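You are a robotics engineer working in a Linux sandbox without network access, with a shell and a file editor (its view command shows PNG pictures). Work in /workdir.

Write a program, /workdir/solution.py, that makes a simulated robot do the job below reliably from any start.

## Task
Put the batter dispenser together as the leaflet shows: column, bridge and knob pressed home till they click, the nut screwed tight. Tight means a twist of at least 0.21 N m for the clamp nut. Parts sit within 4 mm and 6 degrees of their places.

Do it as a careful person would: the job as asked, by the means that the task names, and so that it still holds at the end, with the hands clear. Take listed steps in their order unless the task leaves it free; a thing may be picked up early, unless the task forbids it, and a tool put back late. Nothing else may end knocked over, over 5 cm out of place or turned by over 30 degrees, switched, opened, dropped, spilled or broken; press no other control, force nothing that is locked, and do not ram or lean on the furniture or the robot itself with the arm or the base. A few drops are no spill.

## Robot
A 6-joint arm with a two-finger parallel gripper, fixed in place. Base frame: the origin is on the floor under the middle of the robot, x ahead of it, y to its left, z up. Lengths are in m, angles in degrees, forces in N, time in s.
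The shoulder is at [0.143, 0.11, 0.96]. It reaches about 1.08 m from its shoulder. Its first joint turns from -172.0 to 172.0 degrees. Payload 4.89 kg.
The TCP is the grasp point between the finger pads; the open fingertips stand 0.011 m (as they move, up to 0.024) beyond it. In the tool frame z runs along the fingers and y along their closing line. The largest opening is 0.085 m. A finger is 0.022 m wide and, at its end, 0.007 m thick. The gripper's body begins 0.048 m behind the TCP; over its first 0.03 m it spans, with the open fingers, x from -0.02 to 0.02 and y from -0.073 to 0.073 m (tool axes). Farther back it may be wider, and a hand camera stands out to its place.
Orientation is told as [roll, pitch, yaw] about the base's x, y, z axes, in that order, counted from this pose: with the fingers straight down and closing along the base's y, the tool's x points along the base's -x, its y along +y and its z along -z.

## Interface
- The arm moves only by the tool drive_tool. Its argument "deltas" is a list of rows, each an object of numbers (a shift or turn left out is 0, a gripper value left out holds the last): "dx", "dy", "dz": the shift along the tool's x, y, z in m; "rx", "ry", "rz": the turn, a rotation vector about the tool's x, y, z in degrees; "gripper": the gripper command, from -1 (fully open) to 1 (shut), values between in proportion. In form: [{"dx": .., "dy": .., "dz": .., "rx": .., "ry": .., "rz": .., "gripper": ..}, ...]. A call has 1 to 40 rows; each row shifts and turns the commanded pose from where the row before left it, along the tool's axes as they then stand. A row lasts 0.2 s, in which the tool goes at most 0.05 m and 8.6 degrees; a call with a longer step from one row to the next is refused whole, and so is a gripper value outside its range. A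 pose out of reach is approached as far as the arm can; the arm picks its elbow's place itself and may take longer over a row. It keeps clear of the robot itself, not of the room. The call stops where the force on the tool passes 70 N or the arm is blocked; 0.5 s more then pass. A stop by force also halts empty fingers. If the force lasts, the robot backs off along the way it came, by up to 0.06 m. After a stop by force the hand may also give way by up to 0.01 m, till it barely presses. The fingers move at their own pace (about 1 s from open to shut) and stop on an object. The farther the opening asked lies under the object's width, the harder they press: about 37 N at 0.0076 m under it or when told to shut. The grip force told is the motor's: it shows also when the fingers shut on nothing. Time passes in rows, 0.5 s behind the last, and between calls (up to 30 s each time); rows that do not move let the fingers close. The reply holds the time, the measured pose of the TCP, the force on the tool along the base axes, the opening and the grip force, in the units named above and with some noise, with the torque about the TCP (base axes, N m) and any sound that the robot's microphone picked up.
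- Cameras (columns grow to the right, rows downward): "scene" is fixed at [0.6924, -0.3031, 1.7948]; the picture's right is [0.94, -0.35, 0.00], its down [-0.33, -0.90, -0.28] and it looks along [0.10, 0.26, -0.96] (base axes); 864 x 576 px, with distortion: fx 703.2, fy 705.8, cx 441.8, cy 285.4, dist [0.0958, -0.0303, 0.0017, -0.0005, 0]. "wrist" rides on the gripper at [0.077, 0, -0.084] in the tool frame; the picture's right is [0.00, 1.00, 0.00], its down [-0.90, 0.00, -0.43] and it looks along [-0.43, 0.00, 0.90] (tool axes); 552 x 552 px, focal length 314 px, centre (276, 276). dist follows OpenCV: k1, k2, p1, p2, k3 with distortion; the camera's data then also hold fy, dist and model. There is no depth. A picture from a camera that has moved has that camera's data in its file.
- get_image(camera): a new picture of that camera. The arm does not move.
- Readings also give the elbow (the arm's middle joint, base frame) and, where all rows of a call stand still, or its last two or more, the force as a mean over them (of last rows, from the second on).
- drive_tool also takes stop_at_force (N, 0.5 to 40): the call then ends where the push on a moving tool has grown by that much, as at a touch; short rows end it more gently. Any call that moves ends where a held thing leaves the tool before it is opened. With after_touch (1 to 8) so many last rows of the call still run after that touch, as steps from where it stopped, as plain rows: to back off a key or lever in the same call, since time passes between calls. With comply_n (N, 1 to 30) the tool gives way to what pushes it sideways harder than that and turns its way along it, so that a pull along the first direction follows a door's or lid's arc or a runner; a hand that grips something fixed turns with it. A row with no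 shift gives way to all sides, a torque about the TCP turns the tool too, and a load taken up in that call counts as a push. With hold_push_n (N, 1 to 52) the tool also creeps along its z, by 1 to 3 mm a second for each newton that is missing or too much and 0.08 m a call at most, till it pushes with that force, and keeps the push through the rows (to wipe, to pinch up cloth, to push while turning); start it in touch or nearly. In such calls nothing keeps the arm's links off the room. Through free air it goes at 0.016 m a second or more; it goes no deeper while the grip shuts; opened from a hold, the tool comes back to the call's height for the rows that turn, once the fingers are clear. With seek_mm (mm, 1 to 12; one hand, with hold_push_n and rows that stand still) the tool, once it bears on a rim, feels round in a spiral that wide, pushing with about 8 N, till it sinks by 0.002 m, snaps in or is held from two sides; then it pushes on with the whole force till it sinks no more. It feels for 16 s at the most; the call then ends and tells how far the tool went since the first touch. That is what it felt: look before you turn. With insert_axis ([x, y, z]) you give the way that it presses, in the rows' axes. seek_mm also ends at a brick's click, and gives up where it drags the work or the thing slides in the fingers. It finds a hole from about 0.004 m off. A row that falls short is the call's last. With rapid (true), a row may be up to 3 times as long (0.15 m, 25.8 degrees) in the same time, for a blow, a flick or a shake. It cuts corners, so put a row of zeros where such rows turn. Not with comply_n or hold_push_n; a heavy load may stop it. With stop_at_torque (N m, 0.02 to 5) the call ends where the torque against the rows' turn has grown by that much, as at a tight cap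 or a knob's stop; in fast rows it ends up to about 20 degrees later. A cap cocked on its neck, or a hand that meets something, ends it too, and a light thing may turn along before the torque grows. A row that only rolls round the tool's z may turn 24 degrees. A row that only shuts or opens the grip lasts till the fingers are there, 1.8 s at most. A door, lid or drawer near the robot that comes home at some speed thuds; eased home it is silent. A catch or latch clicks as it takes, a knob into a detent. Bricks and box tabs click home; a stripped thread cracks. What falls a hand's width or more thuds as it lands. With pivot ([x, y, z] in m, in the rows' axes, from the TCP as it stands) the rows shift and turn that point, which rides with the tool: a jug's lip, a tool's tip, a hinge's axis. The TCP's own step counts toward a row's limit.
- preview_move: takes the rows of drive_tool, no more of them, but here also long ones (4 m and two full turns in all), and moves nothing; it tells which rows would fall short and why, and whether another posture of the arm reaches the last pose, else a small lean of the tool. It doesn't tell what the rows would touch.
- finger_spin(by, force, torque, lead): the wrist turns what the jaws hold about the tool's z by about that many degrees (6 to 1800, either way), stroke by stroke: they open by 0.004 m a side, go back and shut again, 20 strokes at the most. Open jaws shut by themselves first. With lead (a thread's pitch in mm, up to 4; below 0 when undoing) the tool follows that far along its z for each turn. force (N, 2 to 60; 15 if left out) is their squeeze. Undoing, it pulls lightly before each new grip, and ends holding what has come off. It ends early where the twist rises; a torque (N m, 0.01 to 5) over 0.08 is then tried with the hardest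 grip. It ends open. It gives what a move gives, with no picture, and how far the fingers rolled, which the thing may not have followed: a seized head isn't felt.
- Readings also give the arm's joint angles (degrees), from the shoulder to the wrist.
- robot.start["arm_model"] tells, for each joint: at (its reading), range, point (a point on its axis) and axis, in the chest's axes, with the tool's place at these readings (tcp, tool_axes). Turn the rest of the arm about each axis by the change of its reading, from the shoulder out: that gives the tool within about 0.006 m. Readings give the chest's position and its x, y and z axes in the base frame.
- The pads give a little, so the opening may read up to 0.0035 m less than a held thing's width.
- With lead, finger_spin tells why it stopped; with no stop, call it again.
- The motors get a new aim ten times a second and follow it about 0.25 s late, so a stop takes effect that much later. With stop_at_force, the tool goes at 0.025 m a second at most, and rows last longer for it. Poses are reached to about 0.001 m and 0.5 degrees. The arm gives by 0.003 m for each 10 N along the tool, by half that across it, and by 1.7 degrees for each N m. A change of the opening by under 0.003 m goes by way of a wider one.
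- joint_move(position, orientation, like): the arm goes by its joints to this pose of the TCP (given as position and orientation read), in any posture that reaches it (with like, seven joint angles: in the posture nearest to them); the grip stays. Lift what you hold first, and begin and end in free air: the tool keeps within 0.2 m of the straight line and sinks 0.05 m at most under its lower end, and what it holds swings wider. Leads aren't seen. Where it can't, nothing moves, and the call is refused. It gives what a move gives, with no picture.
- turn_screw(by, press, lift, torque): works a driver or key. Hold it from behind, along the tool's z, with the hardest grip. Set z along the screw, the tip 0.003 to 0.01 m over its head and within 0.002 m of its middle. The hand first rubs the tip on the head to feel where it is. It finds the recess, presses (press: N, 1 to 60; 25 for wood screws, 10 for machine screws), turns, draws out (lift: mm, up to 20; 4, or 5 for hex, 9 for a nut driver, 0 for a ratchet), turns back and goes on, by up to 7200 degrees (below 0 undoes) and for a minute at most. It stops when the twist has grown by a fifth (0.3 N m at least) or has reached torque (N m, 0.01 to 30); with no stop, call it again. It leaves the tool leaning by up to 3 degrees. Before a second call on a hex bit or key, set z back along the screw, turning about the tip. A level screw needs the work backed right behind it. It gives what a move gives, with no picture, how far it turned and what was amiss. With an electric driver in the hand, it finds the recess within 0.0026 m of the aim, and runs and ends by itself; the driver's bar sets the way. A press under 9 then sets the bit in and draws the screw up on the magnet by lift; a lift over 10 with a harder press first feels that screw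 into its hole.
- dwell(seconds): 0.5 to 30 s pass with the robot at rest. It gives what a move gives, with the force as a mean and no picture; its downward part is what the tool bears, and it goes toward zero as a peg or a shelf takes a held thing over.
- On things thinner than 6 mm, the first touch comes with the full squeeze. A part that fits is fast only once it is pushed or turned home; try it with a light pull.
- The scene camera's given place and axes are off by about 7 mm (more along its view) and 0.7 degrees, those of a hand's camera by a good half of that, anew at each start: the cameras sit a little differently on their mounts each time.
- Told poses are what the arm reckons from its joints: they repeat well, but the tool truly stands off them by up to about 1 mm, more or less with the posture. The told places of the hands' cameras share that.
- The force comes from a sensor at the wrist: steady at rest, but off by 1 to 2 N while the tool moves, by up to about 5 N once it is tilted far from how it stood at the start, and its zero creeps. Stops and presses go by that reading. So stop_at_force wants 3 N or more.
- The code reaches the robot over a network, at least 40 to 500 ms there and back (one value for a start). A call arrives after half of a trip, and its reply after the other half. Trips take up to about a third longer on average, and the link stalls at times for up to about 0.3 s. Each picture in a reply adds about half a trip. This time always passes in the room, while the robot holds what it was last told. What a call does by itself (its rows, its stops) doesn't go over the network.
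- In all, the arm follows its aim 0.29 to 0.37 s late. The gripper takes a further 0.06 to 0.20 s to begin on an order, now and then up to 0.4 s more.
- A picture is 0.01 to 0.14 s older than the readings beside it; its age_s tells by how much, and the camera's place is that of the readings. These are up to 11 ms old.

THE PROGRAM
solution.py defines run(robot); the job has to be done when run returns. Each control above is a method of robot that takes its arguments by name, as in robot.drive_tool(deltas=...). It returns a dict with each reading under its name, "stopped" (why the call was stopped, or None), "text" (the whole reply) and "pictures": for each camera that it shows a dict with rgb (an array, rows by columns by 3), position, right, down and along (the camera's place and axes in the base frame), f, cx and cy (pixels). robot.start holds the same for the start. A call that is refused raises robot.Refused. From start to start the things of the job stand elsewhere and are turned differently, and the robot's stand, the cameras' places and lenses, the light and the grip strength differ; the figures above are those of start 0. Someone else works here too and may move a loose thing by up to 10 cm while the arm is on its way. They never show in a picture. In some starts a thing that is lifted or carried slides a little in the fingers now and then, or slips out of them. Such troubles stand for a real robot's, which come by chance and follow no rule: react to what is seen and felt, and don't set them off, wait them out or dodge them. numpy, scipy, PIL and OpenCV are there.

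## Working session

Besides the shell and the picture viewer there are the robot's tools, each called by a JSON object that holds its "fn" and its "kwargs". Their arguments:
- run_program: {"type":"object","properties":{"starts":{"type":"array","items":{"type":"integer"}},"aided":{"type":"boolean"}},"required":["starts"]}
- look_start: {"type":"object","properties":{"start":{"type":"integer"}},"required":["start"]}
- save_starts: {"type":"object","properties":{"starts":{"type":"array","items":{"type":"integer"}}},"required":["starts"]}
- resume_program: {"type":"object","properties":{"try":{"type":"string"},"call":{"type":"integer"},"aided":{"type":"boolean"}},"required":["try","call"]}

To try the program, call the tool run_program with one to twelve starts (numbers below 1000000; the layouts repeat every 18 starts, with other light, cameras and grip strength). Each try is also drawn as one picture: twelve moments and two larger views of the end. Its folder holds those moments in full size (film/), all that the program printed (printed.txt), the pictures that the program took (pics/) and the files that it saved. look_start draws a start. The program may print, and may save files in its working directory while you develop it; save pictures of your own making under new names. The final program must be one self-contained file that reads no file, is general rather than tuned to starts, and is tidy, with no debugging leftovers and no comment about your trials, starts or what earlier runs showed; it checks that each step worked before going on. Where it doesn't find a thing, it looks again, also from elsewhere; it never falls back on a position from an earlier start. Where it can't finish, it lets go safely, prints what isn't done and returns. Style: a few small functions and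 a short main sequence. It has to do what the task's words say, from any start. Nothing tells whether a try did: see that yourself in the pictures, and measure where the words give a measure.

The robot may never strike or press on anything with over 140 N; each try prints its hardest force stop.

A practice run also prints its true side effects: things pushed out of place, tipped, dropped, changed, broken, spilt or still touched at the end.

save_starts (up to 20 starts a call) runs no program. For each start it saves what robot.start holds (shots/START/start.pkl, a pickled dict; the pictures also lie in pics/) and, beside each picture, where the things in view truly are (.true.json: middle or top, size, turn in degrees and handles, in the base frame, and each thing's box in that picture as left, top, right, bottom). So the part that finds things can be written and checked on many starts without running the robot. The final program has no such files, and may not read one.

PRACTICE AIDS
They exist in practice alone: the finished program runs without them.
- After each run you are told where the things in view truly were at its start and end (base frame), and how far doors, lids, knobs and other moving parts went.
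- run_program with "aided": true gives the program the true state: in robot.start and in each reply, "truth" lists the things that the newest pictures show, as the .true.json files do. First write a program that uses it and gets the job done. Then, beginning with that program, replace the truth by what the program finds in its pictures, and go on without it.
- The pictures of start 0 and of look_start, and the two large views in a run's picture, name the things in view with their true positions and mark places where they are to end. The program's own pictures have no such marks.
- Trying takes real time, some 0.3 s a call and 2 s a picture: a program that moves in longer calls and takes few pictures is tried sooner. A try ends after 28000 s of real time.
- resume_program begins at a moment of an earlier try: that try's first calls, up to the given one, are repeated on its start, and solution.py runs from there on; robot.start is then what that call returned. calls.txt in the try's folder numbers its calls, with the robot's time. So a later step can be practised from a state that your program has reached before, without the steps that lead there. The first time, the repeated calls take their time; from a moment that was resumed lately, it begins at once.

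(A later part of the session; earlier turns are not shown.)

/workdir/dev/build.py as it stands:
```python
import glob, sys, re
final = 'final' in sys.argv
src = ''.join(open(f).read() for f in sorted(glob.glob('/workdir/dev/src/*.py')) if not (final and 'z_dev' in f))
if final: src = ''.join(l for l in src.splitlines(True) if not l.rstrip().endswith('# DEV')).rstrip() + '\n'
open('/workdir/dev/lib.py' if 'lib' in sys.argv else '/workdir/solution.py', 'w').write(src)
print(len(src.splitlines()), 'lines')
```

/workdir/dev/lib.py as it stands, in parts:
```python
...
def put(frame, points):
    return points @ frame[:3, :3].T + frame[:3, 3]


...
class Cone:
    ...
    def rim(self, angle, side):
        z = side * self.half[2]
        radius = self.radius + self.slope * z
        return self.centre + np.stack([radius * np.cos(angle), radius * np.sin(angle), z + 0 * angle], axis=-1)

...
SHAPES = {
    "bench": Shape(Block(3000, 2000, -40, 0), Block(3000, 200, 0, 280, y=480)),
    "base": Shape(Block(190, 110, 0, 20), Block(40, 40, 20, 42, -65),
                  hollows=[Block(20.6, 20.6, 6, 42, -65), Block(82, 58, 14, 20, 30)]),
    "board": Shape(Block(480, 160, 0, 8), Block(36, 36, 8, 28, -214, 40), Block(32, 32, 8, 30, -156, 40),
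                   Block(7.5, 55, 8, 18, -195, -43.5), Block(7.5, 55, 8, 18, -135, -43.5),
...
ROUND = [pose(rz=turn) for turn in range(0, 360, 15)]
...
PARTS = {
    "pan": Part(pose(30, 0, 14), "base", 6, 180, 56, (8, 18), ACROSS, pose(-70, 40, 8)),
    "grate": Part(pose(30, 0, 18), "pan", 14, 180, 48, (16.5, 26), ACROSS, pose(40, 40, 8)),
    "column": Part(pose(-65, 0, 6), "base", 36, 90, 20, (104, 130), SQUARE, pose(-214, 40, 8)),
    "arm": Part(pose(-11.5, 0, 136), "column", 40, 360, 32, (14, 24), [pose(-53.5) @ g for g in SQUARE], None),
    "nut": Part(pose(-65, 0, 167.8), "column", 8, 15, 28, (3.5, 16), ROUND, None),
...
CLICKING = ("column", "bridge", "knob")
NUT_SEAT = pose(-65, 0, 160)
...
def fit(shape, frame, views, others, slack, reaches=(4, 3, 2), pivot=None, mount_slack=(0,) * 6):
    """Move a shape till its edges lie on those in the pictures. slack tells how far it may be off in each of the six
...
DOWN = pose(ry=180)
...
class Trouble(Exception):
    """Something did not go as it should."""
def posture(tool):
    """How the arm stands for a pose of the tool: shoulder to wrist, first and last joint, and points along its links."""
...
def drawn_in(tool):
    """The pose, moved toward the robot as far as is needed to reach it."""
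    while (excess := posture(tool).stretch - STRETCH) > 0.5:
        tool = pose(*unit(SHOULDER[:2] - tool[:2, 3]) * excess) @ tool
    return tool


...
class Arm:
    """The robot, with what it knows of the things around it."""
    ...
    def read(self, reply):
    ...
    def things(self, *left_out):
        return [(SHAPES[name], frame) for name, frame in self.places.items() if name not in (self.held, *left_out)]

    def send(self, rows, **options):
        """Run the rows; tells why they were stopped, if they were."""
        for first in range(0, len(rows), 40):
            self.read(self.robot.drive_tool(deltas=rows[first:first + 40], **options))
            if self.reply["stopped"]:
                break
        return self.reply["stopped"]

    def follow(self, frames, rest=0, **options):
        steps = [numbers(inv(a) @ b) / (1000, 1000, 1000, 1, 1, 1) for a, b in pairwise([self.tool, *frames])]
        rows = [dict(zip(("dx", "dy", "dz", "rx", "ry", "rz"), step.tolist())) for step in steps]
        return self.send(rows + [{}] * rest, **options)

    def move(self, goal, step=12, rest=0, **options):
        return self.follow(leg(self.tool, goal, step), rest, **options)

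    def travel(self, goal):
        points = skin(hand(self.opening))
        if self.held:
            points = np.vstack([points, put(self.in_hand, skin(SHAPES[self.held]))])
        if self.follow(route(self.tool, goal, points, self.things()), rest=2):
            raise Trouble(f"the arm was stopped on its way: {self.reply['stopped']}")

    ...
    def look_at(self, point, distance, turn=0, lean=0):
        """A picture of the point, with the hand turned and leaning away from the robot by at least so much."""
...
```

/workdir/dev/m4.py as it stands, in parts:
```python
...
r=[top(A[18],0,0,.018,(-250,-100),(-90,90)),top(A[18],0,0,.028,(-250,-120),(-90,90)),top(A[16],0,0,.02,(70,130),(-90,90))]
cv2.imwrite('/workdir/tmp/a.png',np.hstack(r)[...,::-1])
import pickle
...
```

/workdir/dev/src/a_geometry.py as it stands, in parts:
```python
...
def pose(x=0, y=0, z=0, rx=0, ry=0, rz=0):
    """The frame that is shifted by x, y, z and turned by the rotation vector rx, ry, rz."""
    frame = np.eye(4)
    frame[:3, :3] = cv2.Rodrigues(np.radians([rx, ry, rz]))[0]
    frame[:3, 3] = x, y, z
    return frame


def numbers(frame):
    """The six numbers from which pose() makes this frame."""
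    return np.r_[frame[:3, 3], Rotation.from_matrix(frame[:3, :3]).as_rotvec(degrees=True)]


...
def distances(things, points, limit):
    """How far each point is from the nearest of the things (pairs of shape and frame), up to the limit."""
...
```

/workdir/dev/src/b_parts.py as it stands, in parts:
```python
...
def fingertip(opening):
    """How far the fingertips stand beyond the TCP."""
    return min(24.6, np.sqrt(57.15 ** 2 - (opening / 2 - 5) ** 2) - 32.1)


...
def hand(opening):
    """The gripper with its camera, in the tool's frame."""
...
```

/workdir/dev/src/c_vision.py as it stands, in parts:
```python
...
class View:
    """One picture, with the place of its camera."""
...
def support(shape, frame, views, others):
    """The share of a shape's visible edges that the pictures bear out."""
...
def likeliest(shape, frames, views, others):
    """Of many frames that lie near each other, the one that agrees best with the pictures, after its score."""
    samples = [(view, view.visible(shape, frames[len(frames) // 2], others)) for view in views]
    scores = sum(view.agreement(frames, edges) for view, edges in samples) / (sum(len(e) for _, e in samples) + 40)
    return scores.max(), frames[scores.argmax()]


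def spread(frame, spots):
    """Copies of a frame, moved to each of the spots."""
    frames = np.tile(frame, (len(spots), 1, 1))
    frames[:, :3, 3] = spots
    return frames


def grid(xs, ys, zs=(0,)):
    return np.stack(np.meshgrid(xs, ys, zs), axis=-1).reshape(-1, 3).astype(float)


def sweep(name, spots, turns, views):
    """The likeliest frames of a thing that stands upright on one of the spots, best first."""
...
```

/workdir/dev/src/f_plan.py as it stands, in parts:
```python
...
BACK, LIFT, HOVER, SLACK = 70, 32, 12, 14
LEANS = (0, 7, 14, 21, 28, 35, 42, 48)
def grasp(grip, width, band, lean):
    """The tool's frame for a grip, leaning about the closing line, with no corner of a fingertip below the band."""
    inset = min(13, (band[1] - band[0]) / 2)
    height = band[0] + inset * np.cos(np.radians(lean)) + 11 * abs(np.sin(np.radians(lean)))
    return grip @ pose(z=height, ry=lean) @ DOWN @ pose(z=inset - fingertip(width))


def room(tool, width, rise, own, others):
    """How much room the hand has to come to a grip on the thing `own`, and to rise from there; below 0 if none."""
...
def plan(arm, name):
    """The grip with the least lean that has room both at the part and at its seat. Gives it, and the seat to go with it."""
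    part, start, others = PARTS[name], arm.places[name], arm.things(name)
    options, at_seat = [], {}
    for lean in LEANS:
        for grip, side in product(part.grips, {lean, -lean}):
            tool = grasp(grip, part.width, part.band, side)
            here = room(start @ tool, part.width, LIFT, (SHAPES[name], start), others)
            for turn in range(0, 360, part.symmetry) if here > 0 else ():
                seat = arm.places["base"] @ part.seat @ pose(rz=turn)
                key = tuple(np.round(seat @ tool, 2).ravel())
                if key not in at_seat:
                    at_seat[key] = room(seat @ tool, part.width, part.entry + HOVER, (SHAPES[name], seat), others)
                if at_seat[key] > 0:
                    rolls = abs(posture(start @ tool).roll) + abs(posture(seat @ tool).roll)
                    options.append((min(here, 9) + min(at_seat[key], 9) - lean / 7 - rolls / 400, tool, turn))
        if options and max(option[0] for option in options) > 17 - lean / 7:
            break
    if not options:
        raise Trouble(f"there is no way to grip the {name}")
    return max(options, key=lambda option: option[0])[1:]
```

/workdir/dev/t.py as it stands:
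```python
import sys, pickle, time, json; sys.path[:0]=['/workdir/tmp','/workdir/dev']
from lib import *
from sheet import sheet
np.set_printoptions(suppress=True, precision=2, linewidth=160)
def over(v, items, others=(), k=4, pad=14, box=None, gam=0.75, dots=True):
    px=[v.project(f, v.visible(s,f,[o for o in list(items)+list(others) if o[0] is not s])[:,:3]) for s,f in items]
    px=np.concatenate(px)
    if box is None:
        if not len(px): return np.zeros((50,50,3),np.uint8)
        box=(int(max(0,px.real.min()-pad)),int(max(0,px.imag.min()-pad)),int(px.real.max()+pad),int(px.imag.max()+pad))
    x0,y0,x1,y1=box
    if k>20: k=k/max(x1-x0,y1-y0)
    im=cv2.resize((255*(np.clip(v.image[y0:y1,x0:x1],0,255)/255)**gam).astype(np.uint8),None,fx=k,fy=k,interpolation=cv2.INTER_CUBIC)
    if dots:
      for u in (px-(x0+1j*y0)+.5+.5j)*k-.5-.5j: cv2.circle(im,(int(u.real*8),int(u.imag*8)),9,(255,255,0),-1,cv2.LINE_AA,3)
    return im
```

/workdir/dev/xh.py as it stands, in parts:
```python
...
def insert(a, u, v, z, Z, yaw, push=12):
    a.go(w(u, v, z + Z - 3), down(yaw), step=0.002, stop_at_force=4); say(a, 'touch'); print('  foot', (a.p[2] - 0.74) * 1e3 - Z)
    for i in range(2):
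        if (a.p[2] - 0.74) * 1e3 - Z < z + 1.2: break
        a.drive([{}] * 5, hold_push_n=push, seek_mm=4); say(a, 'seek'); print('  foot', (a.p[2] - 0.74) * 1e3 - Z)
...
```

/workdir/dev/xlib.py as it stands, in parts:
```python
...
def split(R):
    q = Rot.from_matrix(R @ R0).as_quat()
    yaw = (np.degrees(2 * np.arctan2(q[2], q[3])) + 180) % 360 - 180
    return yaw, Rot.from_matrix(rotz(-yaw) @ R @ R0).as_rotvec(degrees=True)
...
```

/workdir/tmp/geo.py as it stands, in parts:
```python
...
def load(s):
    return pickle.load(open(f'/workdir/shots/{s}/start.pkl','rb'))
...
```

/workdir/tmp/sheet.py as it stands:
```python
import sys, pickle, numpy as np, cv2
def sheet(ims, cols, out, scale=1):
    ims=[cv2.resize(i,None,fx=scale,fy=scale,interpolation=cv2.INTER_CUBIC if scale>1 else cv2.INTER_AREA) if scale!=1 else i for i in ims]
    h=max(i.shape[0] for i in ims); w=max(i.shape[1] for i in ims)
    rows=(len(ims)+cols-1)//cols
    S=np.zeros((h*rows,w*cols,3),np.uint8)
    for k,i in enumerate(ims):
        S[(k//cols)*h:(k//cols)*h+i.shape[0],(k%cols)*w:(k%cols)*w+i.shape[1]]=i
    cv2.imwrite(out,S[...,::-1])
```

```bash
cd /workdir; python - <<'E'
p='dev/src/f_plan.py'; s=open(p).read()
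s=s.replace("""                    options.append((min(here, 9) + min(at_seat[key], 9) - lean / 7 - rolls / 400, tool, turn))""",
"""                    cost = lean / 7 + rolls / 400 + (5 if turn and part.grips is not ROUND else 0)
                    options.append((min(here, 9) + min(at_seat[key], 9) - cost, tool, turn))""")
s=s.replace("> 17 - lean / 7","> 16.5 - lean / 7")
open(p,'w').write(s)
E
cat > dev/src/e_find.py <<'E'
# ---------------------------------------------------------------- finding the things

BENCH_HEIGHT = 740
BORNE_OUT = 0.4


def recognise(arm, name, guesses, views):
    """Fit the guesses to the pictures, and note the best as the thing's place if the pictures bear it out."""
    shape, others = SHAPES[name], arm.things(name)
    if name == "arm":
        fits = [fit(shape, guess, views, others, (6, 6, 8, 10, 10, 5), (9, 6, 4, 3, 2))[0] for guess in guesses]
    else:
        turn = 0 if name in PARTS and PARTS[name].grips is ROUND else 3
        fits = [fit(shape, guess, views, others, (4, 4, 0.2, 0, 0, turn))[0] for guess in guesses]
    score, frame = max(((support(shape, f, views, others), f) for f in fits), key=lambda pair: pair[0], default=(0, None))
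    dev_seen(arm, name, frame, score, views)  # DEV
    if score > BORNE_OUT:
        arm.places[name] = frame
    return score > BORNE_OUT


def nearby(arm, name, frame, views, radius=9):
    """The likeliest frame of the thing within a small shift and turn of the given one."""
    spots = frame[:3, 3] + grid(*[np.arange(-radius, radius + 1, 1.0)] * 2)
    turns = (0,) if name in PARTS and PARTS[name].grips is ROUND else range(-6, 7, 2)
    frames = np.vstack([spread(frame @ pose(rz=turn), spots) for turn in turns])
    return likeliest(SHAPES[name], frames, views, arm.things(name))[1]


def search(arm, name, views):
    """Find a part in the pictures: where it was last, or else anywhere on and around the board."""
    last = arm.places.pop(name, None)
    if last is not None and recognise(arm, name, [nearby(arm, name, last, views)], views):
        return True
    spots = grid(np.arange(-480, 480, 2.5), np.arange(-200, 300, 2.5))
    spots[:, 2] = 8 * (abs(spots[:, :2]) < (240, 80)).all(axis=1)
    spots = put(arm.places["board"], spots)
    spots = spots[distances(arm.things("bench", "board"), spots + (0, 0, 9), 6) >= 6]
    turns = (0,) if PARTS[name].grips is ROUND else range(0, PARTS[name].symmetry, 6)
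    guesses = sweep(name, spots, turns, views)[:5]
    if name == "arm":
        tilts = [pose(z=12, rx=rx, ry=ry) for rx, ry in product((-16, 0, 16), (-9, 0, 9))]
        guesses += [guess @ pose(rz=turn) @ tilt for guess in guesses[:2] for turn in (0, 180) for tilt in tilts]
    return recognise(arm, name, guesses, views)


def survey(arm, needed, views=()):
    """Look over the board and find the parts that are still loose; look from elsewhere till the needed ones are found."""
    names = sorted(set(PARTS) - set(arm.built), key=lambda name: (PARTS[name].home is None, name))
    for turn, aside in ((0, 0), (80, 60), (-80, -50)):
        spots = put(arm.places["board"], np.array([(-260, aside, 0), (0, aside - 30, 0), (250, aside - 40, 0)]))
        views = [*views, *(arm.look_at(spot, 330, turn) for spot in spots)]
        dev_survey(arm, views)  # DEV
        names = [name for name in names if not search(arm, name, views)]
        if not set(names) & set(needed):
            return
        views = []
    raise Trouble(f"the {' and the '.join(names)} can't be found")


def find_base(arm):
    """Find the base in the scene camera's picture, moving the arm out of the way if need be."""
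    spots = grid(np.arange(-300, 1200, 4), np.arange(-1000, 1000, 4), [BENCH_HEIGHT])
    picture = arm.robot.start["pictures"]["scene"]
    for swing in (30, -60, 0):
        views = [View(picture)]
        if recognise(arm, "base", sweep("base", spots, range(0, 360, 5), views)[:6], views):
            return
        arm.travel(pose(rz=swing) @ drawn_in(pose(z=max(0, 1200 - arm.tool[2, 3])) @ arm.tool))
        picture = arm.robot.get_image(camera="scene")["pictures"]["scene"]
    raise Trouble("the base can't be found")


def set_board(arm, board):
    arm.places.update(bench=board, board=board)
    arm.places.update({name: board @ part.home for name, part in PARTS.items() if part.home is not None})


def calibrate(arm):
    """Look at the base from several sides, to learn its place and how the hand camera sits on its mount."""
    set_board(arm, arm.places["base"] @ pose(y=-175))
    views = [arm.look_at(arm.places["base"][:3, 3], 330)]
    base = nearby(arm, "base", arm.places["base"], views, radius=36)
    arm.places["base"] = base
    set_board(arm, base @ pose(y=-175))
    for shift, distance, turn, lean in ((-40, 220, 95, 0), (40, 260, 160, 0), (30, 210, 0, 25), (0, 240, -90, 0)):
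        views.append(arm.look_at(put(base, np.array([shift, 0, 20])), distance, turn, lean))
    dev_calibration(arm, views)  # DEV
    for reaches in ((22, 16, 11, 7, 5), (4, 3, 2, 2)):
        base, shift = fit(SHAPES["base"], base, views, arm.things("base"), (10, 10, 10, 0, 0, 2), reaches,
                          mount_slack=(4, 4, 4, 0.4, 0.4, 0.4))
        arm.mount = arm.mount @ shift
        for view in views:
            view.frame = view.frame @ shift
    dev_note("mount", numbers(arm.mount))  # DEV
    if not recognise(arm, "base", [base], views):
        raise Trouble("the hand camera doesn't show the base")
    set_board(arm, base @ pose(y=-175))
    if not recognise(arm, "board", [nearby(arm, "board", arm.places["board"], views, radius=30)], views):
        raise Trouble("the hand camera doesn't show the draining board")
    set_board(arm, arm.places["board"])
    return views


E
cat > dev/src/g_job.py <<'E'
# ---------------------------------------------------------------- the job

TIGHT = 0.27
STROKE = 112


def apart(a, b):
    """The shift and the turn between two frames."""
    change = numbers(inv(a) @ b)
    return norm(change[:3]), norm(change[3:])


def approach(arm, name):
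    """Bring the open hand before the part and see that it is there. Gives the grip, and the part's turn at its seat."""
    arm.grip(PARTS[name].width + SLACK)
    for _ in range(5):
        if name not in arm.places:
            survey(arm, [name])
        expected = arm.places[name]
        tool, turn = plan(arm, name)
        arm.travel(expected @ tool @ pose(z=-BACK))
        views = [arm.look()]
        if not recognise(arm, name, [nearby(arm, name, expected, views)], views):
            del arm.places[name]
        elif max(apart(expected, arm.places[name])) < 4:
            return tool, turn
    raise Trouble(f"the {name} isn't where it was seen")


def pick(arm, name):
    """Grip the part and lift it. Gives its turn at its seat."""
    part = PARTS[name]
    tool, turn = approach(arm, name)
    goal = arm.places[name] @ tool
    for back, step in ((BACK - 8, 4), (8, 5), (0, 2)):
        if arm.move(goal @ pose(z=-back), step, stop_at_force=5):
            raise Trouble(f"the fingers met something on their way to the {name}")
    arm.grip(0)
    dev_note("grip", name, arm.opening, arm.reply["grip_force"], numbers(inv(goal) @ arm.tool))  # DEV
    if abs(arm.opening - part.width) > 3:
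        raise Trouble(f"the fingers missed the {name}")
    arm.held, arm.in_hand = name, inv(tool)
    dev_shot(arm, "gripped")  # DEV
    if arm.move(pose(z=LIFT) @ arm.tool, 6):
        raise Trouble(f"the {name} didn't come up")
    return turn


def check_grip(arm, view):
    """See how the held part sits in the fingers."""
    name, pads = arm.held, arm.tool @ pose(z=fingertip(arm.opening) - 8)
    shape, others = SHAPES[name], arm.things()
    frame = fit(shape, arm.tool @ arm.in_hand, [view], others, (1, 0.4, 0.7, 0.4, 1, 0.4), pivot=pads)[0]
    score = support(shape, frame, [view], others)
    dev_held(arm, frame, pads, score, view)  # DEV
    arm.in_hand = inv(arm.tool) @ frame


def seat_of(arm, name, turn, view=None):
    """The part's seat: above the part that guides it as the picture shows that, and turned as the base is."""
    guide, base = PARTS[name].guide, arm.places["base"]
    if view:
        others = arm.things(guide) + [(SHAPES[name], arm.tool @ arm.in_hand)]
        frame = fit(SHAPES[guide], arm.places[guide], [view], others, (1, 1, 0, 0, 0, 0))[0]
        score = support(SHAPES[guide], frame, [view], others)
        dev_guide(arm, guide, frame, score, view)  # DEV
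        if score > BORNE_OUT:
            arm.places[guide] = frame
    seat = base @ PARTS[name].seat
    if guide != "base":
        seat[:2, 3] += (arm.places[guide] - base @ PARTS[guide].seat)[:2, 3]
    return seat @ pose(rz=turn)


def lower(arm, seat, entry):
    """Lower the held part onto its seat, feeling for the way in where it bears on a rim. Tells whether it got there."""
    def height():
        return (arm.tool @ arm.in_hand - seat)[2, 3]

    goal = seat @ inv(arm.in_hand)
    arm.move(pose(z=entry + 7) @ goal, 3)
    arm.move(pose(z=entry + 3) @ goal, 2)
    arm.move(pose(z=-3) @ goal, 2, stop_at_force=4)
    dev_touch(arm, "touch", seat)  # DEV
    for _ in range(3):
        if height() < 2:
            return True
        arm.send([{}] * 5, hold_push_n=10, seek_mm=4, insert_axis=(-arm.tool[2, :3]).tolist())
        dev_touch(arm, "seek", seat)  # DEV
    return height() < 2


def let_go(arm, width):
    arm.grip(width + SLACK)
    arm.held = None
    arm.move(drawn_in(arm.tool @ pose(z=-BACK)), 8, rest=2)


def place(arm, name, turn):
    """Put the held part on its seat, let go, and see that it sits there."""
    part = PARTS[name]
    arm.travel(pose(z=part.entry + HOVER) @ seat_of(arm, name, turn) @ inv(arm.in_hand))
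    view = arm.look()
    check_grip(arm, view)
    seat = seat_of(arm, name, turn, view)
    clicks = arm.clicks
    seated = lower(arm, seat, part.entry)
    if name in CLICKING and arm.clicks <= clicks:
        arm.move(pose(z=-5) @ arm.tool, 0.7, stop_at_force=12)
        dev_touch(arm, "push", seat)  # DEV
    let_go(arm, part.width)
    arm.places[name] = seat
    views = [arm.look()]
    seen = recognise(arm, name, [seat], views)
    dev_note("placed", name, seated, seen, numbers(inv(seat) @ arm.places[name]), "clicks", arm.clicks)  # DEV
    arm.built.append(name)


def twist(arm):
    """The torque with which the hand turns the nut clockwise."""
    return arm.reply["moment"][2]


def stroke(arm, nut):
    """The poses of the tool for one stroke round the nut, as upright as the arm's reach allows."""
    width, others = PARTS["nut"].width, arm.things("nut")
    for lean, middle in product(LEANS, sorted(ROUND, key=lambda grip: abs(posture(nut @ grip @ DOWN).roll))):
        tool = grasp(middle, width, (5.5, 18), lean)
        frames = [nut @ pose(rz=turn) @ tool for turn in np.linspace(STROKE / 2, -STROKE / 2, 15)]
        if all(room(frame, width, 8, (SHAPES["nut"], nut), others) > 0 for frame in frames[::7] + frames[3::8]):
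            return frames
    raise Trouble("the arm can't turn the nut")


def screw(arm):
    """Run the nut down stroke by stroke, then tighten it."""
    width = PARTS["nut"].width
    nut = arm.places["base"] @ NUT_SEAT
    nut[:2, 3] = arm.places["nut"][:2, 3]
    frames = stroke(arm, nut)
    arm.travel(frames[0] @ pose(z=-40))
    arm.move(frames[0], 4, stop_at_force=5)
    for count in range(30):
        arm.grip(width - 4.5)
        dev_touch(arm, f"shut {count}", nut)  # DEV
        free = twist(arm)
        stopped = arm.follow(frames[1:], stop_at_torque=0.1)
        dev_touch(arm, "turned", nut)  # DEV
        if stopped and twist(arm) - free > 0.06:
            break
        arm.grip(width + 8)
        arm.move(frames[0]) if stopped else arm.follow(frames[-2::-1])
    arm.grip(width + 8)
    arm.follow(frames[min(range(15), key=lambda i: apart(frames[i], arm.tool)[1])::-1])
    arm.grip(0)
    free = twist(arm)
    axis = nut @ pose(rz=-1.5) @ inv(nut)
    for _ in range(12):
        arm.follow([axis @ arm.tool, axis @ axis @ arm.tool])
        dev_touch(arm, "tighten", nut)  # DEV
        if twist(arm) - free > TIGHT:
            break
    let_go(arm, width)
    arm.places["nut"] = nut


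def press(arm, name, top):
    """Press on the top of a part with the shut fingertips, to make it click home."""
    spot = arm.places[name] @ pose(z=top)
    own, others = (SHAPES[name], pose(z=-3) @ arm.places[name]), arm.things(name)
    arm.grip(0)
    for lean, grip in product(LEANS, sorted(ROUND, key=lambda grip: abs(posture(spot @ grip @ DOWN).roll))):
        tool = spot @ grip @ pose(ry=lean) @ DOWN @ pose(x=11 if lean else 0, z=-fingertip(0))
        if room(pose(z=1) @ tool, 0, 15, own, others) > 5:
            arm.travel(pose(z=15) @ tool)
            arm.move(pose(z=-7) @ tool, 1, stop_at_force=12)
            dev_touch(arm, "press", spot)  # DEV
            arm.move(pose(z=15) @ tool, 2)
            return
    raise Trouble(f"the arm can't press on the {name}")


def run(robot):
    arm = Arm(robot)
    find_base(arm)
    survey(arm, PARTS, calibrate(arm))
    for name in PARTS:
        place(arm, name, pick(arm, name))
        if name == "nut":
            screw(arm)
        if "column" in arm.built and arm.clicks < sum(name in arm.built for name in CLICKING):
            press(arm, "column", 170)
    arm.travel(drawn_in(pose(z=60) @ arm.tool @ pose(z=-100)))


E
cat > dev/src/z_dev.py <<'E'
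import pickle, time, traceback
np.set_printoptions(suppress=True, precision=1, linewidth=170, floatmode="fixed")
DEV = dict(pics=[], log=[], truth={}, t0=time.process_time(), arm=None, calls=0)
NAMES = {'drip pan': 'pan', 'drip grate': 'grate', 'ring arm': 'arm', 'batter hopper': 'hopper', 'plunger rod': 'rod', 'return spring': 'spring',
         'stand column': 'column', 'clamp nut': 'nut', 'guide bridge': 'bridge', 'plunger knob': 'knob', 'draining board': 'board'}
MIDDLE = {'hopper': (16, 0, 53.5)}
def dev_note(*a):
    clock = DEV['arm'].reply['clock'] if DEV['arm'] else 0
    print(f"[{clock:.0f} #{DEV['calls']} p{len(DEV['pics']) - 1}]", *[round(float(x), 2) if isinstance(x, float) else x for x in a], flush=True)
def dev_truth(r):
    for t in r.get('truth') or []:
        if t['name'] in NAMES: DEV['truth'][NAMES[t['name']]] = t
def dev_reply(arm):
    DEV['arm'] = arm
    if arm.reply.get('heard'): dev_note('HEARD', arm.reply['heard'])
    s = arm.reply['stopped']
    if s and 'as was asked' not in s: dev_note('STOP', s[:200])
def dev_error(name, frame):
    t = DEV['truth'].get(name)
    if t is None or frame is None: return ''
    mid = np.array(MIDDLE.get(name, (SHAPES[name].low + SHAPES[name].high) / 2))
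    return f"err {put(frame, mid) - np.array(t['centre']) * 1000} tilt {np.degrees(np.arccos(min(1, frame[2, 2]))):.0f}/{t['tilt']}"
def dev_log(kind, arm, name, frame, views, **more):
    DEV['log'].append(dict(kind=kind, name=name, frame=frame, pics=[getattr(v, 'index', -1) for v in views], places=dict(arm.places), held=arm.held,
                           in_hand=arm.in_hand, mount=arm.mount, tool=arm.tool, truth=dict(DEV['truth']), **more))
def dev_seen(arm, name, frame, score, views):
    dev_log('seen', arm, name, frame, views, score=score)
    last = arm.places.get(name)
    dev_note('seen', name, float(score), '' if frame is None or last is None else numbers(inv(last) @ frame), dev_error(name, frame))
def dev_survey(arm, views): dev_log('survey', arm, None, None, views)
def dev_calibration(arm, views): dev_log('calibration', arm, None, None, views)
def dev_shot(arm, tag):
    dev_log(tag, arm, arm.held, arm.tool @ arm.in_hand, [arm.look()])
def dev_held(arm, frame, pads, score, view):
    dev_log('held', arm, arm.held, frame, [view], score=score)
    dev_note('held', arm.held, float(score), numbers(inv(pads) @ frame @ inv(arm.tool @ arm.in_hand) @ pads), dev_error(arm.held, frame))
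def dev_guide(arm, name, frame, score, view):
    dev_log('guide', arm, name, frame, [view], score=score)
    dev_note('guide', name, float(score), numbers(inv(arm.places[name]) @ frame)[:2], dev_error(name, frame))
def dev_touch(arm, tag, seat):
    at = arm.tool @ arm.in_hand if arm.held else arm.tool
    dev_note(tag, (at - seat)[:3, 3], 'F', np.array(arm.reply['wrist_force']), 'M', np.array(arm.reply['moment']) * 100, 'o', arm.opening, 'stop' if arm.reply['stopped'] else '')
_look = Arm.look
def look(self):
    v = _look(self); v.index = len(DEV['pics']) - 1
    return v
Arm.look = look
class Spy:
    def __init__(s, robot): s.robot = robot; s.start = robot.start; s.Refused = robot.Refused; dev_truth(robot.start)
    def __getattr__(s, k):
        def call(**a):
            r = getattr(s.robot, k)(**a); DEV['calls'] += 1; dev_truth(r)
            if k == 'get_image':
                p = dict(r['pictures'][a['camera']]); p['rgb'] = cv2.imencode('.png', p['rgb'])[1]
                DEV['pics'].append(dict(p, tool=DEV['arm'].tool, opening=DEV['arm'].opening, truth=r.get('truth')))
            return r
        return call
_run = run
def run(robot):
    try: _run(Spy(robot))
    except Exception: traceback.print_exc(); print(traceback.format_exc()[-600:])
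    dev_note('cpu', time.process_time() - DEV['t0'])
    pickle.dump(dict(pics=DEV['pics'], log=DEV['log']), open('log.pkl', 'wb'))
E
python dev/build.py lib; python tmp/p1.py 0 2 5 10 12 17 | cut -c1-80
cat > tmp/b1.py <<'E'
import sys; sys.path.insert(0,'/workdir/dev')
from t import *
class R: pass
for n in range(18):
    r=R(); r.start=pickle.load(open(f'shots/{n}/start.pkl','rb'))
    T={NAMES[t['name']]:t for f in ('scene','wrist') for t in json.load(open(f'shots/{n}/pics/000_{f}.true.json'))['things'] if t['name'] in NAMES}
    a=Arm(r); B=pose(*np.array(T['grate']['centre'][:2])*1000,740,0,0,-45)@pose(-40,135)
    t0=time.time(); find_base(a); print(n,numbers(inv(B)@a.places['base']),round(time.time()-t0,1))
E
python tmp/b1.py
```

```text
913 lines
0 pan 0/12,12 | grate 0/12,12 | column 0/12,12 | arm 0/12,12 | nut 14/12,12 | ho
2 pan 0/12,12 | grate 0/12,12 | column 0/12,12 | arm 0/12,12 | nut 0/10,12 | hop
5 pan 0/12,12 | grate 0/12,12 | column 0/12,12 | arm 0/12,12 | nut 0/12,12 | hop
10 pan 21/12,12t180 | grate 21/12,12 | column 7/12,12 | arm 14/12,12 | nut 7/12,
12 pan 0/12,12 | grate 0/12,12 | column 0/12,12 | arm 0/12,12 | nut 21/12,12 | h
17 pan 7/7,12 | grate 7/12,12 | column 0/12,12 | arm 0/12,12 | nut 7/12,12 | hop
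[0 #0 p-1] seen base 0.83  
0 [-7.34 -3.06 -0.08  0.00  0.00  0.50] 7.5
[0 #0 p-1] seen base 0.81  
1 [-4.93  4.55  0.06  0.00  0.00 -0.24] 4.8
[0 #0 p-1] seen base 0.77  
2 [-2.78 -5.21  0.01  0.00  0.00 -0.42] 6.7
[0 #0 p-1] seen base 0.83  
3 [ -5.16 -17.95  -0.07   0.00   0.00  -0.23] 5.6
[0 #0 p-1] seen base 0.62  
4 [  1.24 -16.99  -0.04   0.00   0.00  -0.41] 8.6
[0 #0 p-1] seen base 0.81  
5 [-3.24  3.46  0.03  0.00  0.00 -0.68] 6.9
[0 #0 p-1] seen base 0.82  
6 [ 0.72 14.53  0.03  0.00  0.00 -0.57] 6.5
[0 #0 p-1] seen base 0.75  
7 [-7.21 -0.53 -0.03  0.00  0.00 -0.91] 6.5
[0 #0 p-1] seen base 0.83  
8 [ 9.85 -0.66 -0.02  0.00  0.00  0.15] 9.4
[0 #0 p-1] seen base 0.75  
9 [-20.08  -1.07  -0.02   0.00   0.00   1.18] 10.5
[0 #0 p-1] seen base 0.83  
10 [ 5.20 22.80  0.02  0.00  0.00 -0.49] 3.2
[0 #0 p-1] seen base 0.78  
11 [ 1.03 -7.08 -0.03  0.00  0.00  0.81] 3.2
[0 #0 p-1] seen base 0.77  
12 [ -0.83 -12.26  -0.02   0.00   0.00   0.15] 4.4
[0 #0 p-1] seen base 0.76  
13 [-5.88  3.68 -0.05  0.00  0.00  0.75] 6.5
[0 #0 p-1] seen base 0.8  
14 [  0.24 -14.81  -0.02   0.00   0.00   0.79] 7.9
[0 #0 p-1] seen base 0.88  
15 [11.90 -1.01 -0.02  0.00  0.00 -0.39] 8.8
[0 #0 p-1] seen base 0.78  
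16 [-12.61  14.18   0.05   0.00   0.00  -0.06] 6.6
[0 #0 p-1] seen base 0.74  
17 [-6.71 -8.89 -0.02  0.00  0.00 -0.58] 3.4
```

```bash
cd /workdir
python dev/build.py
```

```text
913 lines
```

{"fn": "run_program", "kwargs": {"starts": [5], "aided": true}}

```text
start 5: the program ran to its end; ended at 296 s after 106 calls; force stops 0; side effects: none; picture: runs/016_start5/film.png
truly, at the start (base frame, m): drip pan middle [0.612, 0.06, 0.757], turned -45.0 degrees; drip grate middle [0.689, -0.018, 0.761], turned -45.0 degrees; ring arm middle [0.573, 0.21, 0.752], turned -40.0 degrees; batter hopper middle [0.779, -0.116, 0.801], turned -45.0 degrees; plunger rod middle [0.551, 0.121, 0.822], turned -45.0 degrees; return spring middle [0.69, -0.251, 0.758], turned -55.0 degrees; stand column middle [0.51, 0.162, 0.833], turned -45.0 degrees; clamp nut middle [0.706, -0.164, 0.756], turned 135.0 degrees; guide bridge middle [0.609, -0.056, 0.759], turned -45.0 degrees; plunger knob middle [0.51, -0.065, 0.755], turned -138.0 degrees; draining board middle [0.633, -0.018, 0.755], turned -45.0 degrees
truly, at the end (base frame, m): drip pan middle [0.778, 0.084, 0.763], turned -45.0 degrees; drip grate middle [0.777, 0.085, 0.771], turned -45.0 degrees; ring arm middle [0.749, 0.114, 0.894], turned -45.0 degrees; batter hopper middle [0.779, -0.116, 0.801], turned -45.0 degrees; plunger rod middle [0.551, 0.121, 0.822], turned -45.0 degrees; return spring middle [0.69, -0.251, 0.758], turned -55.0 degrees; stand column middle [0.711, 0.152, 0.831], turned -45.0 degrees; clamp nut middle [0.711, 0.152, 0.918], turned 117.0 degrees; guide bridge middle [0.609, -0.056, 0.759], turned -45.0 degrees; plunger knob middle [0.51, -0.065, 0.755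], turned -138.0 degrees; dispenser base middle [0.757, 0.106, 0.761], turned -45.0 degrees; draining board middle [0.633, -0.018, 0.755], turned -45.0 degrees; folded yellow t-shirt middle [0.519, 0.421, 0.771], turned -44.0 degrees; folded yellow t-shirt middle [0.524, 0.431, 0.75], turned -46.0 degrees; leaflet middle [1.109, 0.218, 0.873], turned -38.0 degrees
0 -3.0  2.0] o 20 stop
[177 #66 p18] HEARD snap
[177 #66 p18] push [ 0.4 -0.1 -0.2] F [-1.5 -0.8  6.7] M [14.0  5.0  1.0] o 20 
[182 #69 p19] seen column 0.72 [ 0.0 -0.0 -0.1  0.0  0.0 -0.3] err [-1.5  0.0 -1.0] tilt 0/0
[182 #69 p19] placed column True True [ 0.0 -0.0 -0.1  0.0  0.0 -0.3] clicks 1
[188 #72 p20] seen arm 0.88 [ 0.7  1.3 -0.1  0.1 -0.3 -0.1] err [-0.2 -0.1 -0.8] tilt 1/0
[196 #76 p20] grip arm 32 42.0 [-0.3 -0.4  0.8  0.0 -0.1  0.3]
[203 #80 p22] held arm 0.49 [ 1.4  0.6  0.4  0.1 -1.7  0.1] err [-0.9 -0.9  2.3] tilt 2/1
[203 #80 p22] guide column 0.7 [-0.2  0.5] err [-1.3  0.6 -1.0] tilt 0/0
[208 #83 p22] touch [-0.2 -0.1 34.2] F [-1.0 -0.3 -0.8] M [  4.0 -15.0   2.0] o 0 stop
[225 #84 p22] seek [ 3.1 -1.9 26.4] F [0.0 5.7 7.8] M [ 5.0 -3.0  0.0] o 0 
[242 #85 p22] seek [ 7.0  0.4 26.0] F [-3.9  1.5  8.1] M [ 6.0 -1.0 -2.0] o 0 
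[259 #86 p22] seek [10.5  1.9 26.0] F [-3.0  1.0  8.3] M [-3.0 -4.0  0.0] o 0 
[264 #89 p23] seen arm 0.85 [ 0.3 -0.3  5.8 -0.2  3.2 -0.1] err [-0.8  0.0 -1.2] tilt 3/4
[264 #89 p23] placed arm False True [ 0.3 -0.3  5.8 -0.2  3.2 -0.1] clicks 1
[272 #92 p24] seen nut 0.45 [-0.1 -0.3 -0.0  0.0  0.0  0.0] err [-0.8 -0.3 -0.9] tilt 0/0
[279 #96 p24] grip nut 28 41.3 [0.6 0.5 0.6 0.1 0.1 0.2]
[287 #100 p26] held nut 0.45 [-1.6  0.0  0.4  0.0  0.3 -0.0] err [ 0.2  0.2 -2.0] tilt 0/1
[287 #100 p26] guide column 0.22 [ 0.5 -0.3] err [-1.1 -0.0 -1.0] tilt 0/0
[292 #103 p26] touch [ 0.6 -0.4  1.5] F [0.3 0.0 0.6] M [-9.0 -9.0  4.0] o 28 stop
[296 #106 p27] seen nut 0.69 [ 1.7 -0.4 -0.0  0.0  0.0 -0.0] err [ 0.3 -0.2 -3.1] tilt 0/4
[296 #106 p27] placed nut True True [ 1.7 -0.4 -0.0  0.0  0.0 -0.0] clicks 1
Traceback (most recent call last):
  File "solution.py", line 910, in run
    try: _run(Spy(robot))
         ~~~~^^^^^^^^^^^^
  File "solution.py", line 845, in run
    screw(arm)
    ~~~~~^^^^^
  File "solution.py", line 795, in screw
    frames = stroke(arm, nut)
  File "solution.py", line 787, in stroke
    raise Trouble("the arm can't turn the nut")
<run_path>.Trouble: the arm can't turn the nut
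Traceback (most recent call last):
  File "solution.py", line 910, in run
    try: _run(Spy(robot))
         ~~~~^^^^^^^^^^^^
  File "solution.py", line 845, in run
    screw(arm)
    ~~~~~^^^^^
  File "solution.py", line 795, in screw
    frames = stroke(arm, nut)
  File "solution.py", line 787, in stroke
    raise Trouble("the arm can't turn the nut")
<run_path>.Trouble: the arm can't turn the nut

[296 #106 p27] cpu 62.55
```

```bash
cd /workdir; cat $(ls -d runs/* | tail -1)/printed.txt
```

```text
[0 #0 p-1] seen base 0.81  
[35 #10 p4] mount [ 5.5 -3.9  2.6  0.3  0.5 -0.3]
[35 #10 p4] seen base 0.87 [-9.0  0.6 -0.9  0.0  0.0  0.9] 
[35 #10 p4] seen board 0.75 [-0.5 -0.7 -0.0  0.0  0.0  0.0] err [-1.6 -0.1 -0.9] tilt 0/0
[50 #16 p7] seen bridge 0.59  err [-0.8 -0.2  0.0] tilt 0/0
[50 #16 p7] seen column 0.71  err [-1.6  0.0 -0.8] tilt 0/0
[50 #16 p7] seen grate 0.63  err [-0.7  0.1 -0.6] tilt 0/0
[50 #16 p7] seen hopper 0.6  err [-1.6  1.6 -0.2] tilt 0/0
[50 #16 p7] seen pan 0.6  err [-1.6 -0.0 -0.9] tilt 0/0
[50 #16 p7] seen rod 0.62  err [-2.5 -0.2 -0.6] tilt 0/0
[50 #16 p7] seen arm 0.82  err [-1.6 -0.6 -0.8] tilt 1/0
[50 #16 p7] seen knob 0.51  err [-0.7 -0.3 -0.7] tilt 0/0
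[50 #16 p7] seen nut 0.74  err [-0.7  0.0 -0.9] tilt 0/0
[50 #16 p7] seen spring 0.46  err [ 0.4 -2.0 -0.9] tilt 0/0
[88 #19 p8] seen pan 0.56 [ 0.5  3.0  0.1  0.0  0.0 -0.4] err [ 0.8  1.7 -0.7] tilt 0/0
[96 #23 p8] grip pan 56 40.2 [-0.7  0.0 -0.4  0.1  0.0  0.1]
[102 #27 p10] held pan 0.61 [-0.4  0.3  0.6  0.4  0.4 -0.3] err [-1.7  0.8 -1.0] tilt 1/0
[102 #27 p10] guide base 0.75 [0.1 0.0] 
[107 #30 p10] touch [0.3 0.2 0.1] F [-0.6 -0.2  0.5] M [  1.0 -15.0   0.0] o 56 stop
[111 #33 p11] seen pan 0.57 [ 0.8 -0.5 -0.1  0.0  0.0  0.1] err [-1.0  0.3 -1.0] tilt 0/0
[111 #33 p11] placed pan True True [ 0.8 -0.5 -0.1  0.0  0.0  0.1] clicks 0
[119 #36 p12] seen grate 0.83 [ 0.0  0.1 -0.4  0.0  0.0  0.2] err [-0.6  0.2 -1.0] tilt 0/0
[127 #40 p12] grip grate 48 40.8 [ 0.3 -0.3 -0.2 -0.1  0.1  0.3]
[133 #44 p14] held grate 0.69 [-1.2 -0.9  1.1 -0.1 -0.4 -0.2] err [-0.5 -0.2 -1.9] tilt 1/0
[133 #44 p14] guide pan 0.56 [-0.7  0.4] err [-1.2  1.1 -1.0] tilt 0/0
[137 #47 p14] touch [-0.1 -0.1 13.1] F [-0.2 -1.0  1.0] M [14.0 -5.0  2.0] o 48 stop
[141 #48 p14] STOP stopped in row 5: it sank and bears again, or is held from two sides; the commanded pose is now the measured one
[141 #48 p14] seek [ 0.1 -1.1 -0.8] F [-1.1 -0.5  0.9] M [  5.0 -13.0   2.0] o 48 stop
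[145 #51 p15] seen grate 0.75 [-0.4 -0.7 -0.0  0.0  0.0 -0.2] err [-0.9 -0.1 -0.9] tilt 0/0
[145 #51 p15] placed grate True True [-0.4 -0.7 -0.0  0.0  0.0 -0.2] clicks 0
[153 #54 p16] seen column 0.68 [ 0.4  0.4 -0.1  0.0  0.0  0.5] err [-1.1 -0.0 -0.9] tilt 0/0
[160 #58 p16] grip column 20 41.6 [ 0.5 -0.1  0.1 -0.0 -0.1 -0.4]
[168 #62 p18] held column 0.61 [-0.8  0.6  0.3 -0.0  0.2 -0.1] err [-0.3  0.5 -0.6] tilt 0/0
[168 #62 p18] guide base 0.83 [0.2 0.2] 
[175 #65 p18] touch [0.1 0.0 1.0] F [0.3 0.5 0.9] M [ 2.0 -3.0  2.0] o 20 stop
[177 #66 p18] HEARD snap
[177 #66 p18] push [ 0.4 -0.1 -0.2] F [-1.5 -0.8  6.7] M [14.0  5.0  1.0] o 20 
[182 #69 p19] seen column 0.72 [ 0.0 -0.0 -0.1  0.0  0.0 -0.3] err [-1.5  0.0 -1.0] tilt 0/0
[182 #69 p19] placed column True True [ 0.0 -0.0 -0.1  0.0  0.0 -0.3] clicks 1
[188 #72 p20] seen arm 0.88 [ 0.7  1.3 -0.1  0.1 -0.3 -0.1] err [-0.2 -0.1 -0.8] tilt 1/0
[196 #76 p20] grip arm 32 42.0 [-0.3 -0.4  0.8  0.0 -0.1  0.3]
[203 #80 p22] held arm 0.49 [ 1.4  0.6  0.4  0.1 -1.7  0.1] err [-0.9 -0.9  2.3] tilt 2/1
[203 #80 p22] guide column 0.7 [-0.2  0.5] err [-1.3  0.6 -1.0] tilt 0/0
[208 #83 p22] touch [-0.2 -0.1 34.2] F [-1.0 -0.3 -0.8] M [  4.0 -15.0   2.0] o 0 stop
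[225 #84 p22] seek [ 3.1 -1.9 26.4] F [0.0 5.7 7.8] M [ 5.0 -3.0  0.0] o 0 
[242 #85 p22] seek [ 7.0  0.4 26.0] F [-3.9  1.5  8.1] M [ 6.0 -1.0 -2.0] o 0 
[259 #86 p22] seek [10.5  1.9 26.0] F [-3.0  1.0  8.3] M [-3.0 -4.0  0.0] o 0 
[264 #89 p23] seen arm 0.85 [ 0.3 -0.3  5.8 -0.2  3.2 -0.1] err [-0.8  0.0 -1.2] tilt 3/4
[264 #89 p23] placed arm False True [ 0.3 -0.3  5.8 -0.2  3.2 -0.1] clicks 1
[272 #92 p24] seen nut 0.45 [-0.1 -0.3 -0.0  0.0  0.0  0.0] err [-0.8 -0.3 -0.9] tilt 0/0
[279 #96 p24] grip nut 28 41.3 [0.6 0.5 0.6 0.1 0.1 0.2]
[287 #100 p26] held nut 0.45 [-1.6  0.0  0.4  0.0  0.3 -0.0] err [ 0.2  0.2 -2.0] tilt 0/1
[287 #100 p26] guide column 0.22 [ 0.5 -0.3] err [-1.1 -0.0 -1.0] tilt 0/0
[292 #103 p26] touch [ 0.6 -0.4  1.5] F [0.3 0.0 0.6] M [-9.0 -9.0  4.0] o 28 stop
[296 #106 p27] seen nut 0.69 [ 1.7 -0.4 -0.0  0.0  0.0 -0.0] err [ 0.3 -0.2 -3.1] tilt 0/4
[296 #106 p27] placed nut True True [ 1.7 -0.4 -0.0  0.0  0.0 -0.0] clicks 1
Traceback (most recent call last):
  File "solution.py", line 910, in run
    try: _run(Spy(robot))
         ~~~~^^^^^^^^^^^^
  File "solution.py", line 845, in run
    screw(arm)
    ~~~~~^^^^^
  File "solution.py", line 795, in screw
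    frames = stroke(arm, nut)
  File "solution.py", line 787, in stroke
    raise Trouble("the arm can't turn the nut")
<run_path>.Trouble: the arm can't turn the nut
Traceback (most recent call last):
  File "solution.py", line 910, in run
    try: _run(Spy(robot))
         ~~~~^^^^^^^^^^^^
  File "solution.py", line 845, in run
    screw(arm)
    ~~~~~^^^^^
  File "solution.py", line 795, in screw
    frames = stroke(arm, nut)
  File "solution.py", line 787, in stroke
    raise Trouble("the arm can't turn the nut")
<run_path>.Trouble: the arm can't turn the nut

[296 #106 p27] cpu 62.55
```

```bash
cd /workdir; sed -n 72,90p runs/016_start5/calls.txt | cut -c1-260
cat >> dev/t.py <<'E'
import glob
class Run:
    def __init__(s, n):
        s.dir=glob.glob(f'/workdir/runs/{int(n):03d}_*')[0]; d=pickle.load(open(s.dir+'/log.pkl','rb')); s.pics=d['pics']; s.log=d['log']; s.mount=s.log[-1]['mount']
    def view(s,i,mount=None):
        p=dict(s.pics[i]); p['rgb']=cv2.imdecode(p['rgb'],1)
        if 'dist' in p: return View(p)
        v=View(p,[(hand(p['opening']),p['tool'])]); v.frame=v.frame@(s.mount if mount is None else mount); v.index=i; v.tool=p['tool']; v.opening=p['opening']; v.truth={NAMES[t['name']]:t for t in p['truth'] or [] if t['name'] in NAMES}; return v
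    def others(s,e):
        o=[(SHAPES[k],f) for k,f in e['places'].items() if k not in (e['name'],e['held'])]
        if e['held'] and e['held']!=e['name']: o.append((SHAPES[e['held']],e['tool']@e['in_hand']))
        return o
    def show(s,e,k=460,full=False,j=-1,**kw):
        v=s.view(e['pics'][j]); im=over(v,[(SHAPES[e['name']],e['frame'])],s.others(e),k=k,box=(0,0,552,552) if full else None,**kw)
        cv2.putText(im,f"{e['kind']} {e['name']} p{e['pics'][j]} {e.get('score',0):.2f}",(4,14),0,0.5,(0,255,255),1); return im
E
cat > tmp/sh.py <<'E'
import sys; sys.path.insert(0,'/workdir/dev')
from t import *
# usage: sh.py run pics(a-b,c) [full] [size] [cols]
r=Run(sys.argv[1]); want=[]
for x in sys.argv[2].split(','):
    a=list(map(int,x.split('-'))); want+=range(a[0],a[-1]+1)
full='full' in sys.argv; nums=[int(x) for x in sys.argv[3:] if x.isdigit()]
k=nums[0] if nums else 460; cols=nums[1] if len(nums)>1 else 4
ims=[]
for i in want:
    es=[e for e in r.log if e['name'] and e['frame'] is not None and e['pics'][-1]==i]
    if 'raw' in sys.argv or not es:
        im=cv2.resize((255*(cv2.imdecode(r.pics[i]['rgb'],1)/255)**.75).astype(np.uint8),(k,k),interpolation=cv2.INTER_AREA); cv2.putText(im,f'p{i}',(4,14),0,0.5,(0,255,255),1); ims.append(im)
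    else: ims+=[r.show(e,k,full,dots='nodots' not in sys.argv,pad=25) for e in es]
sheet(ims,cols,'/workdir/tmp/a.png')
E
python tmp/sh.py 16 8-27 380 5
```

```text
72 188.6 s get_image
73 190.1 s drive_tool
74 193.0 s drive_tool
75 194.7 s drive_tool
76 196.2 s drive_tool
77 196.3 s get_image
78 198.3 s drive_tool
79 203.3 s drive_tool
80 203.4 s get_image
81 204.6 s drive_tool
82 205.8 s drive_tool
83 207.7 s drive_tool
84 225.4 s drive_tool
85 242.3 s drive_tool
86 259.3 s drive_tool
87 261.6 s drive_tool
88 264.5 s drive_tool
89 264.6 s get_image
90 265.9 s drive_tool
```

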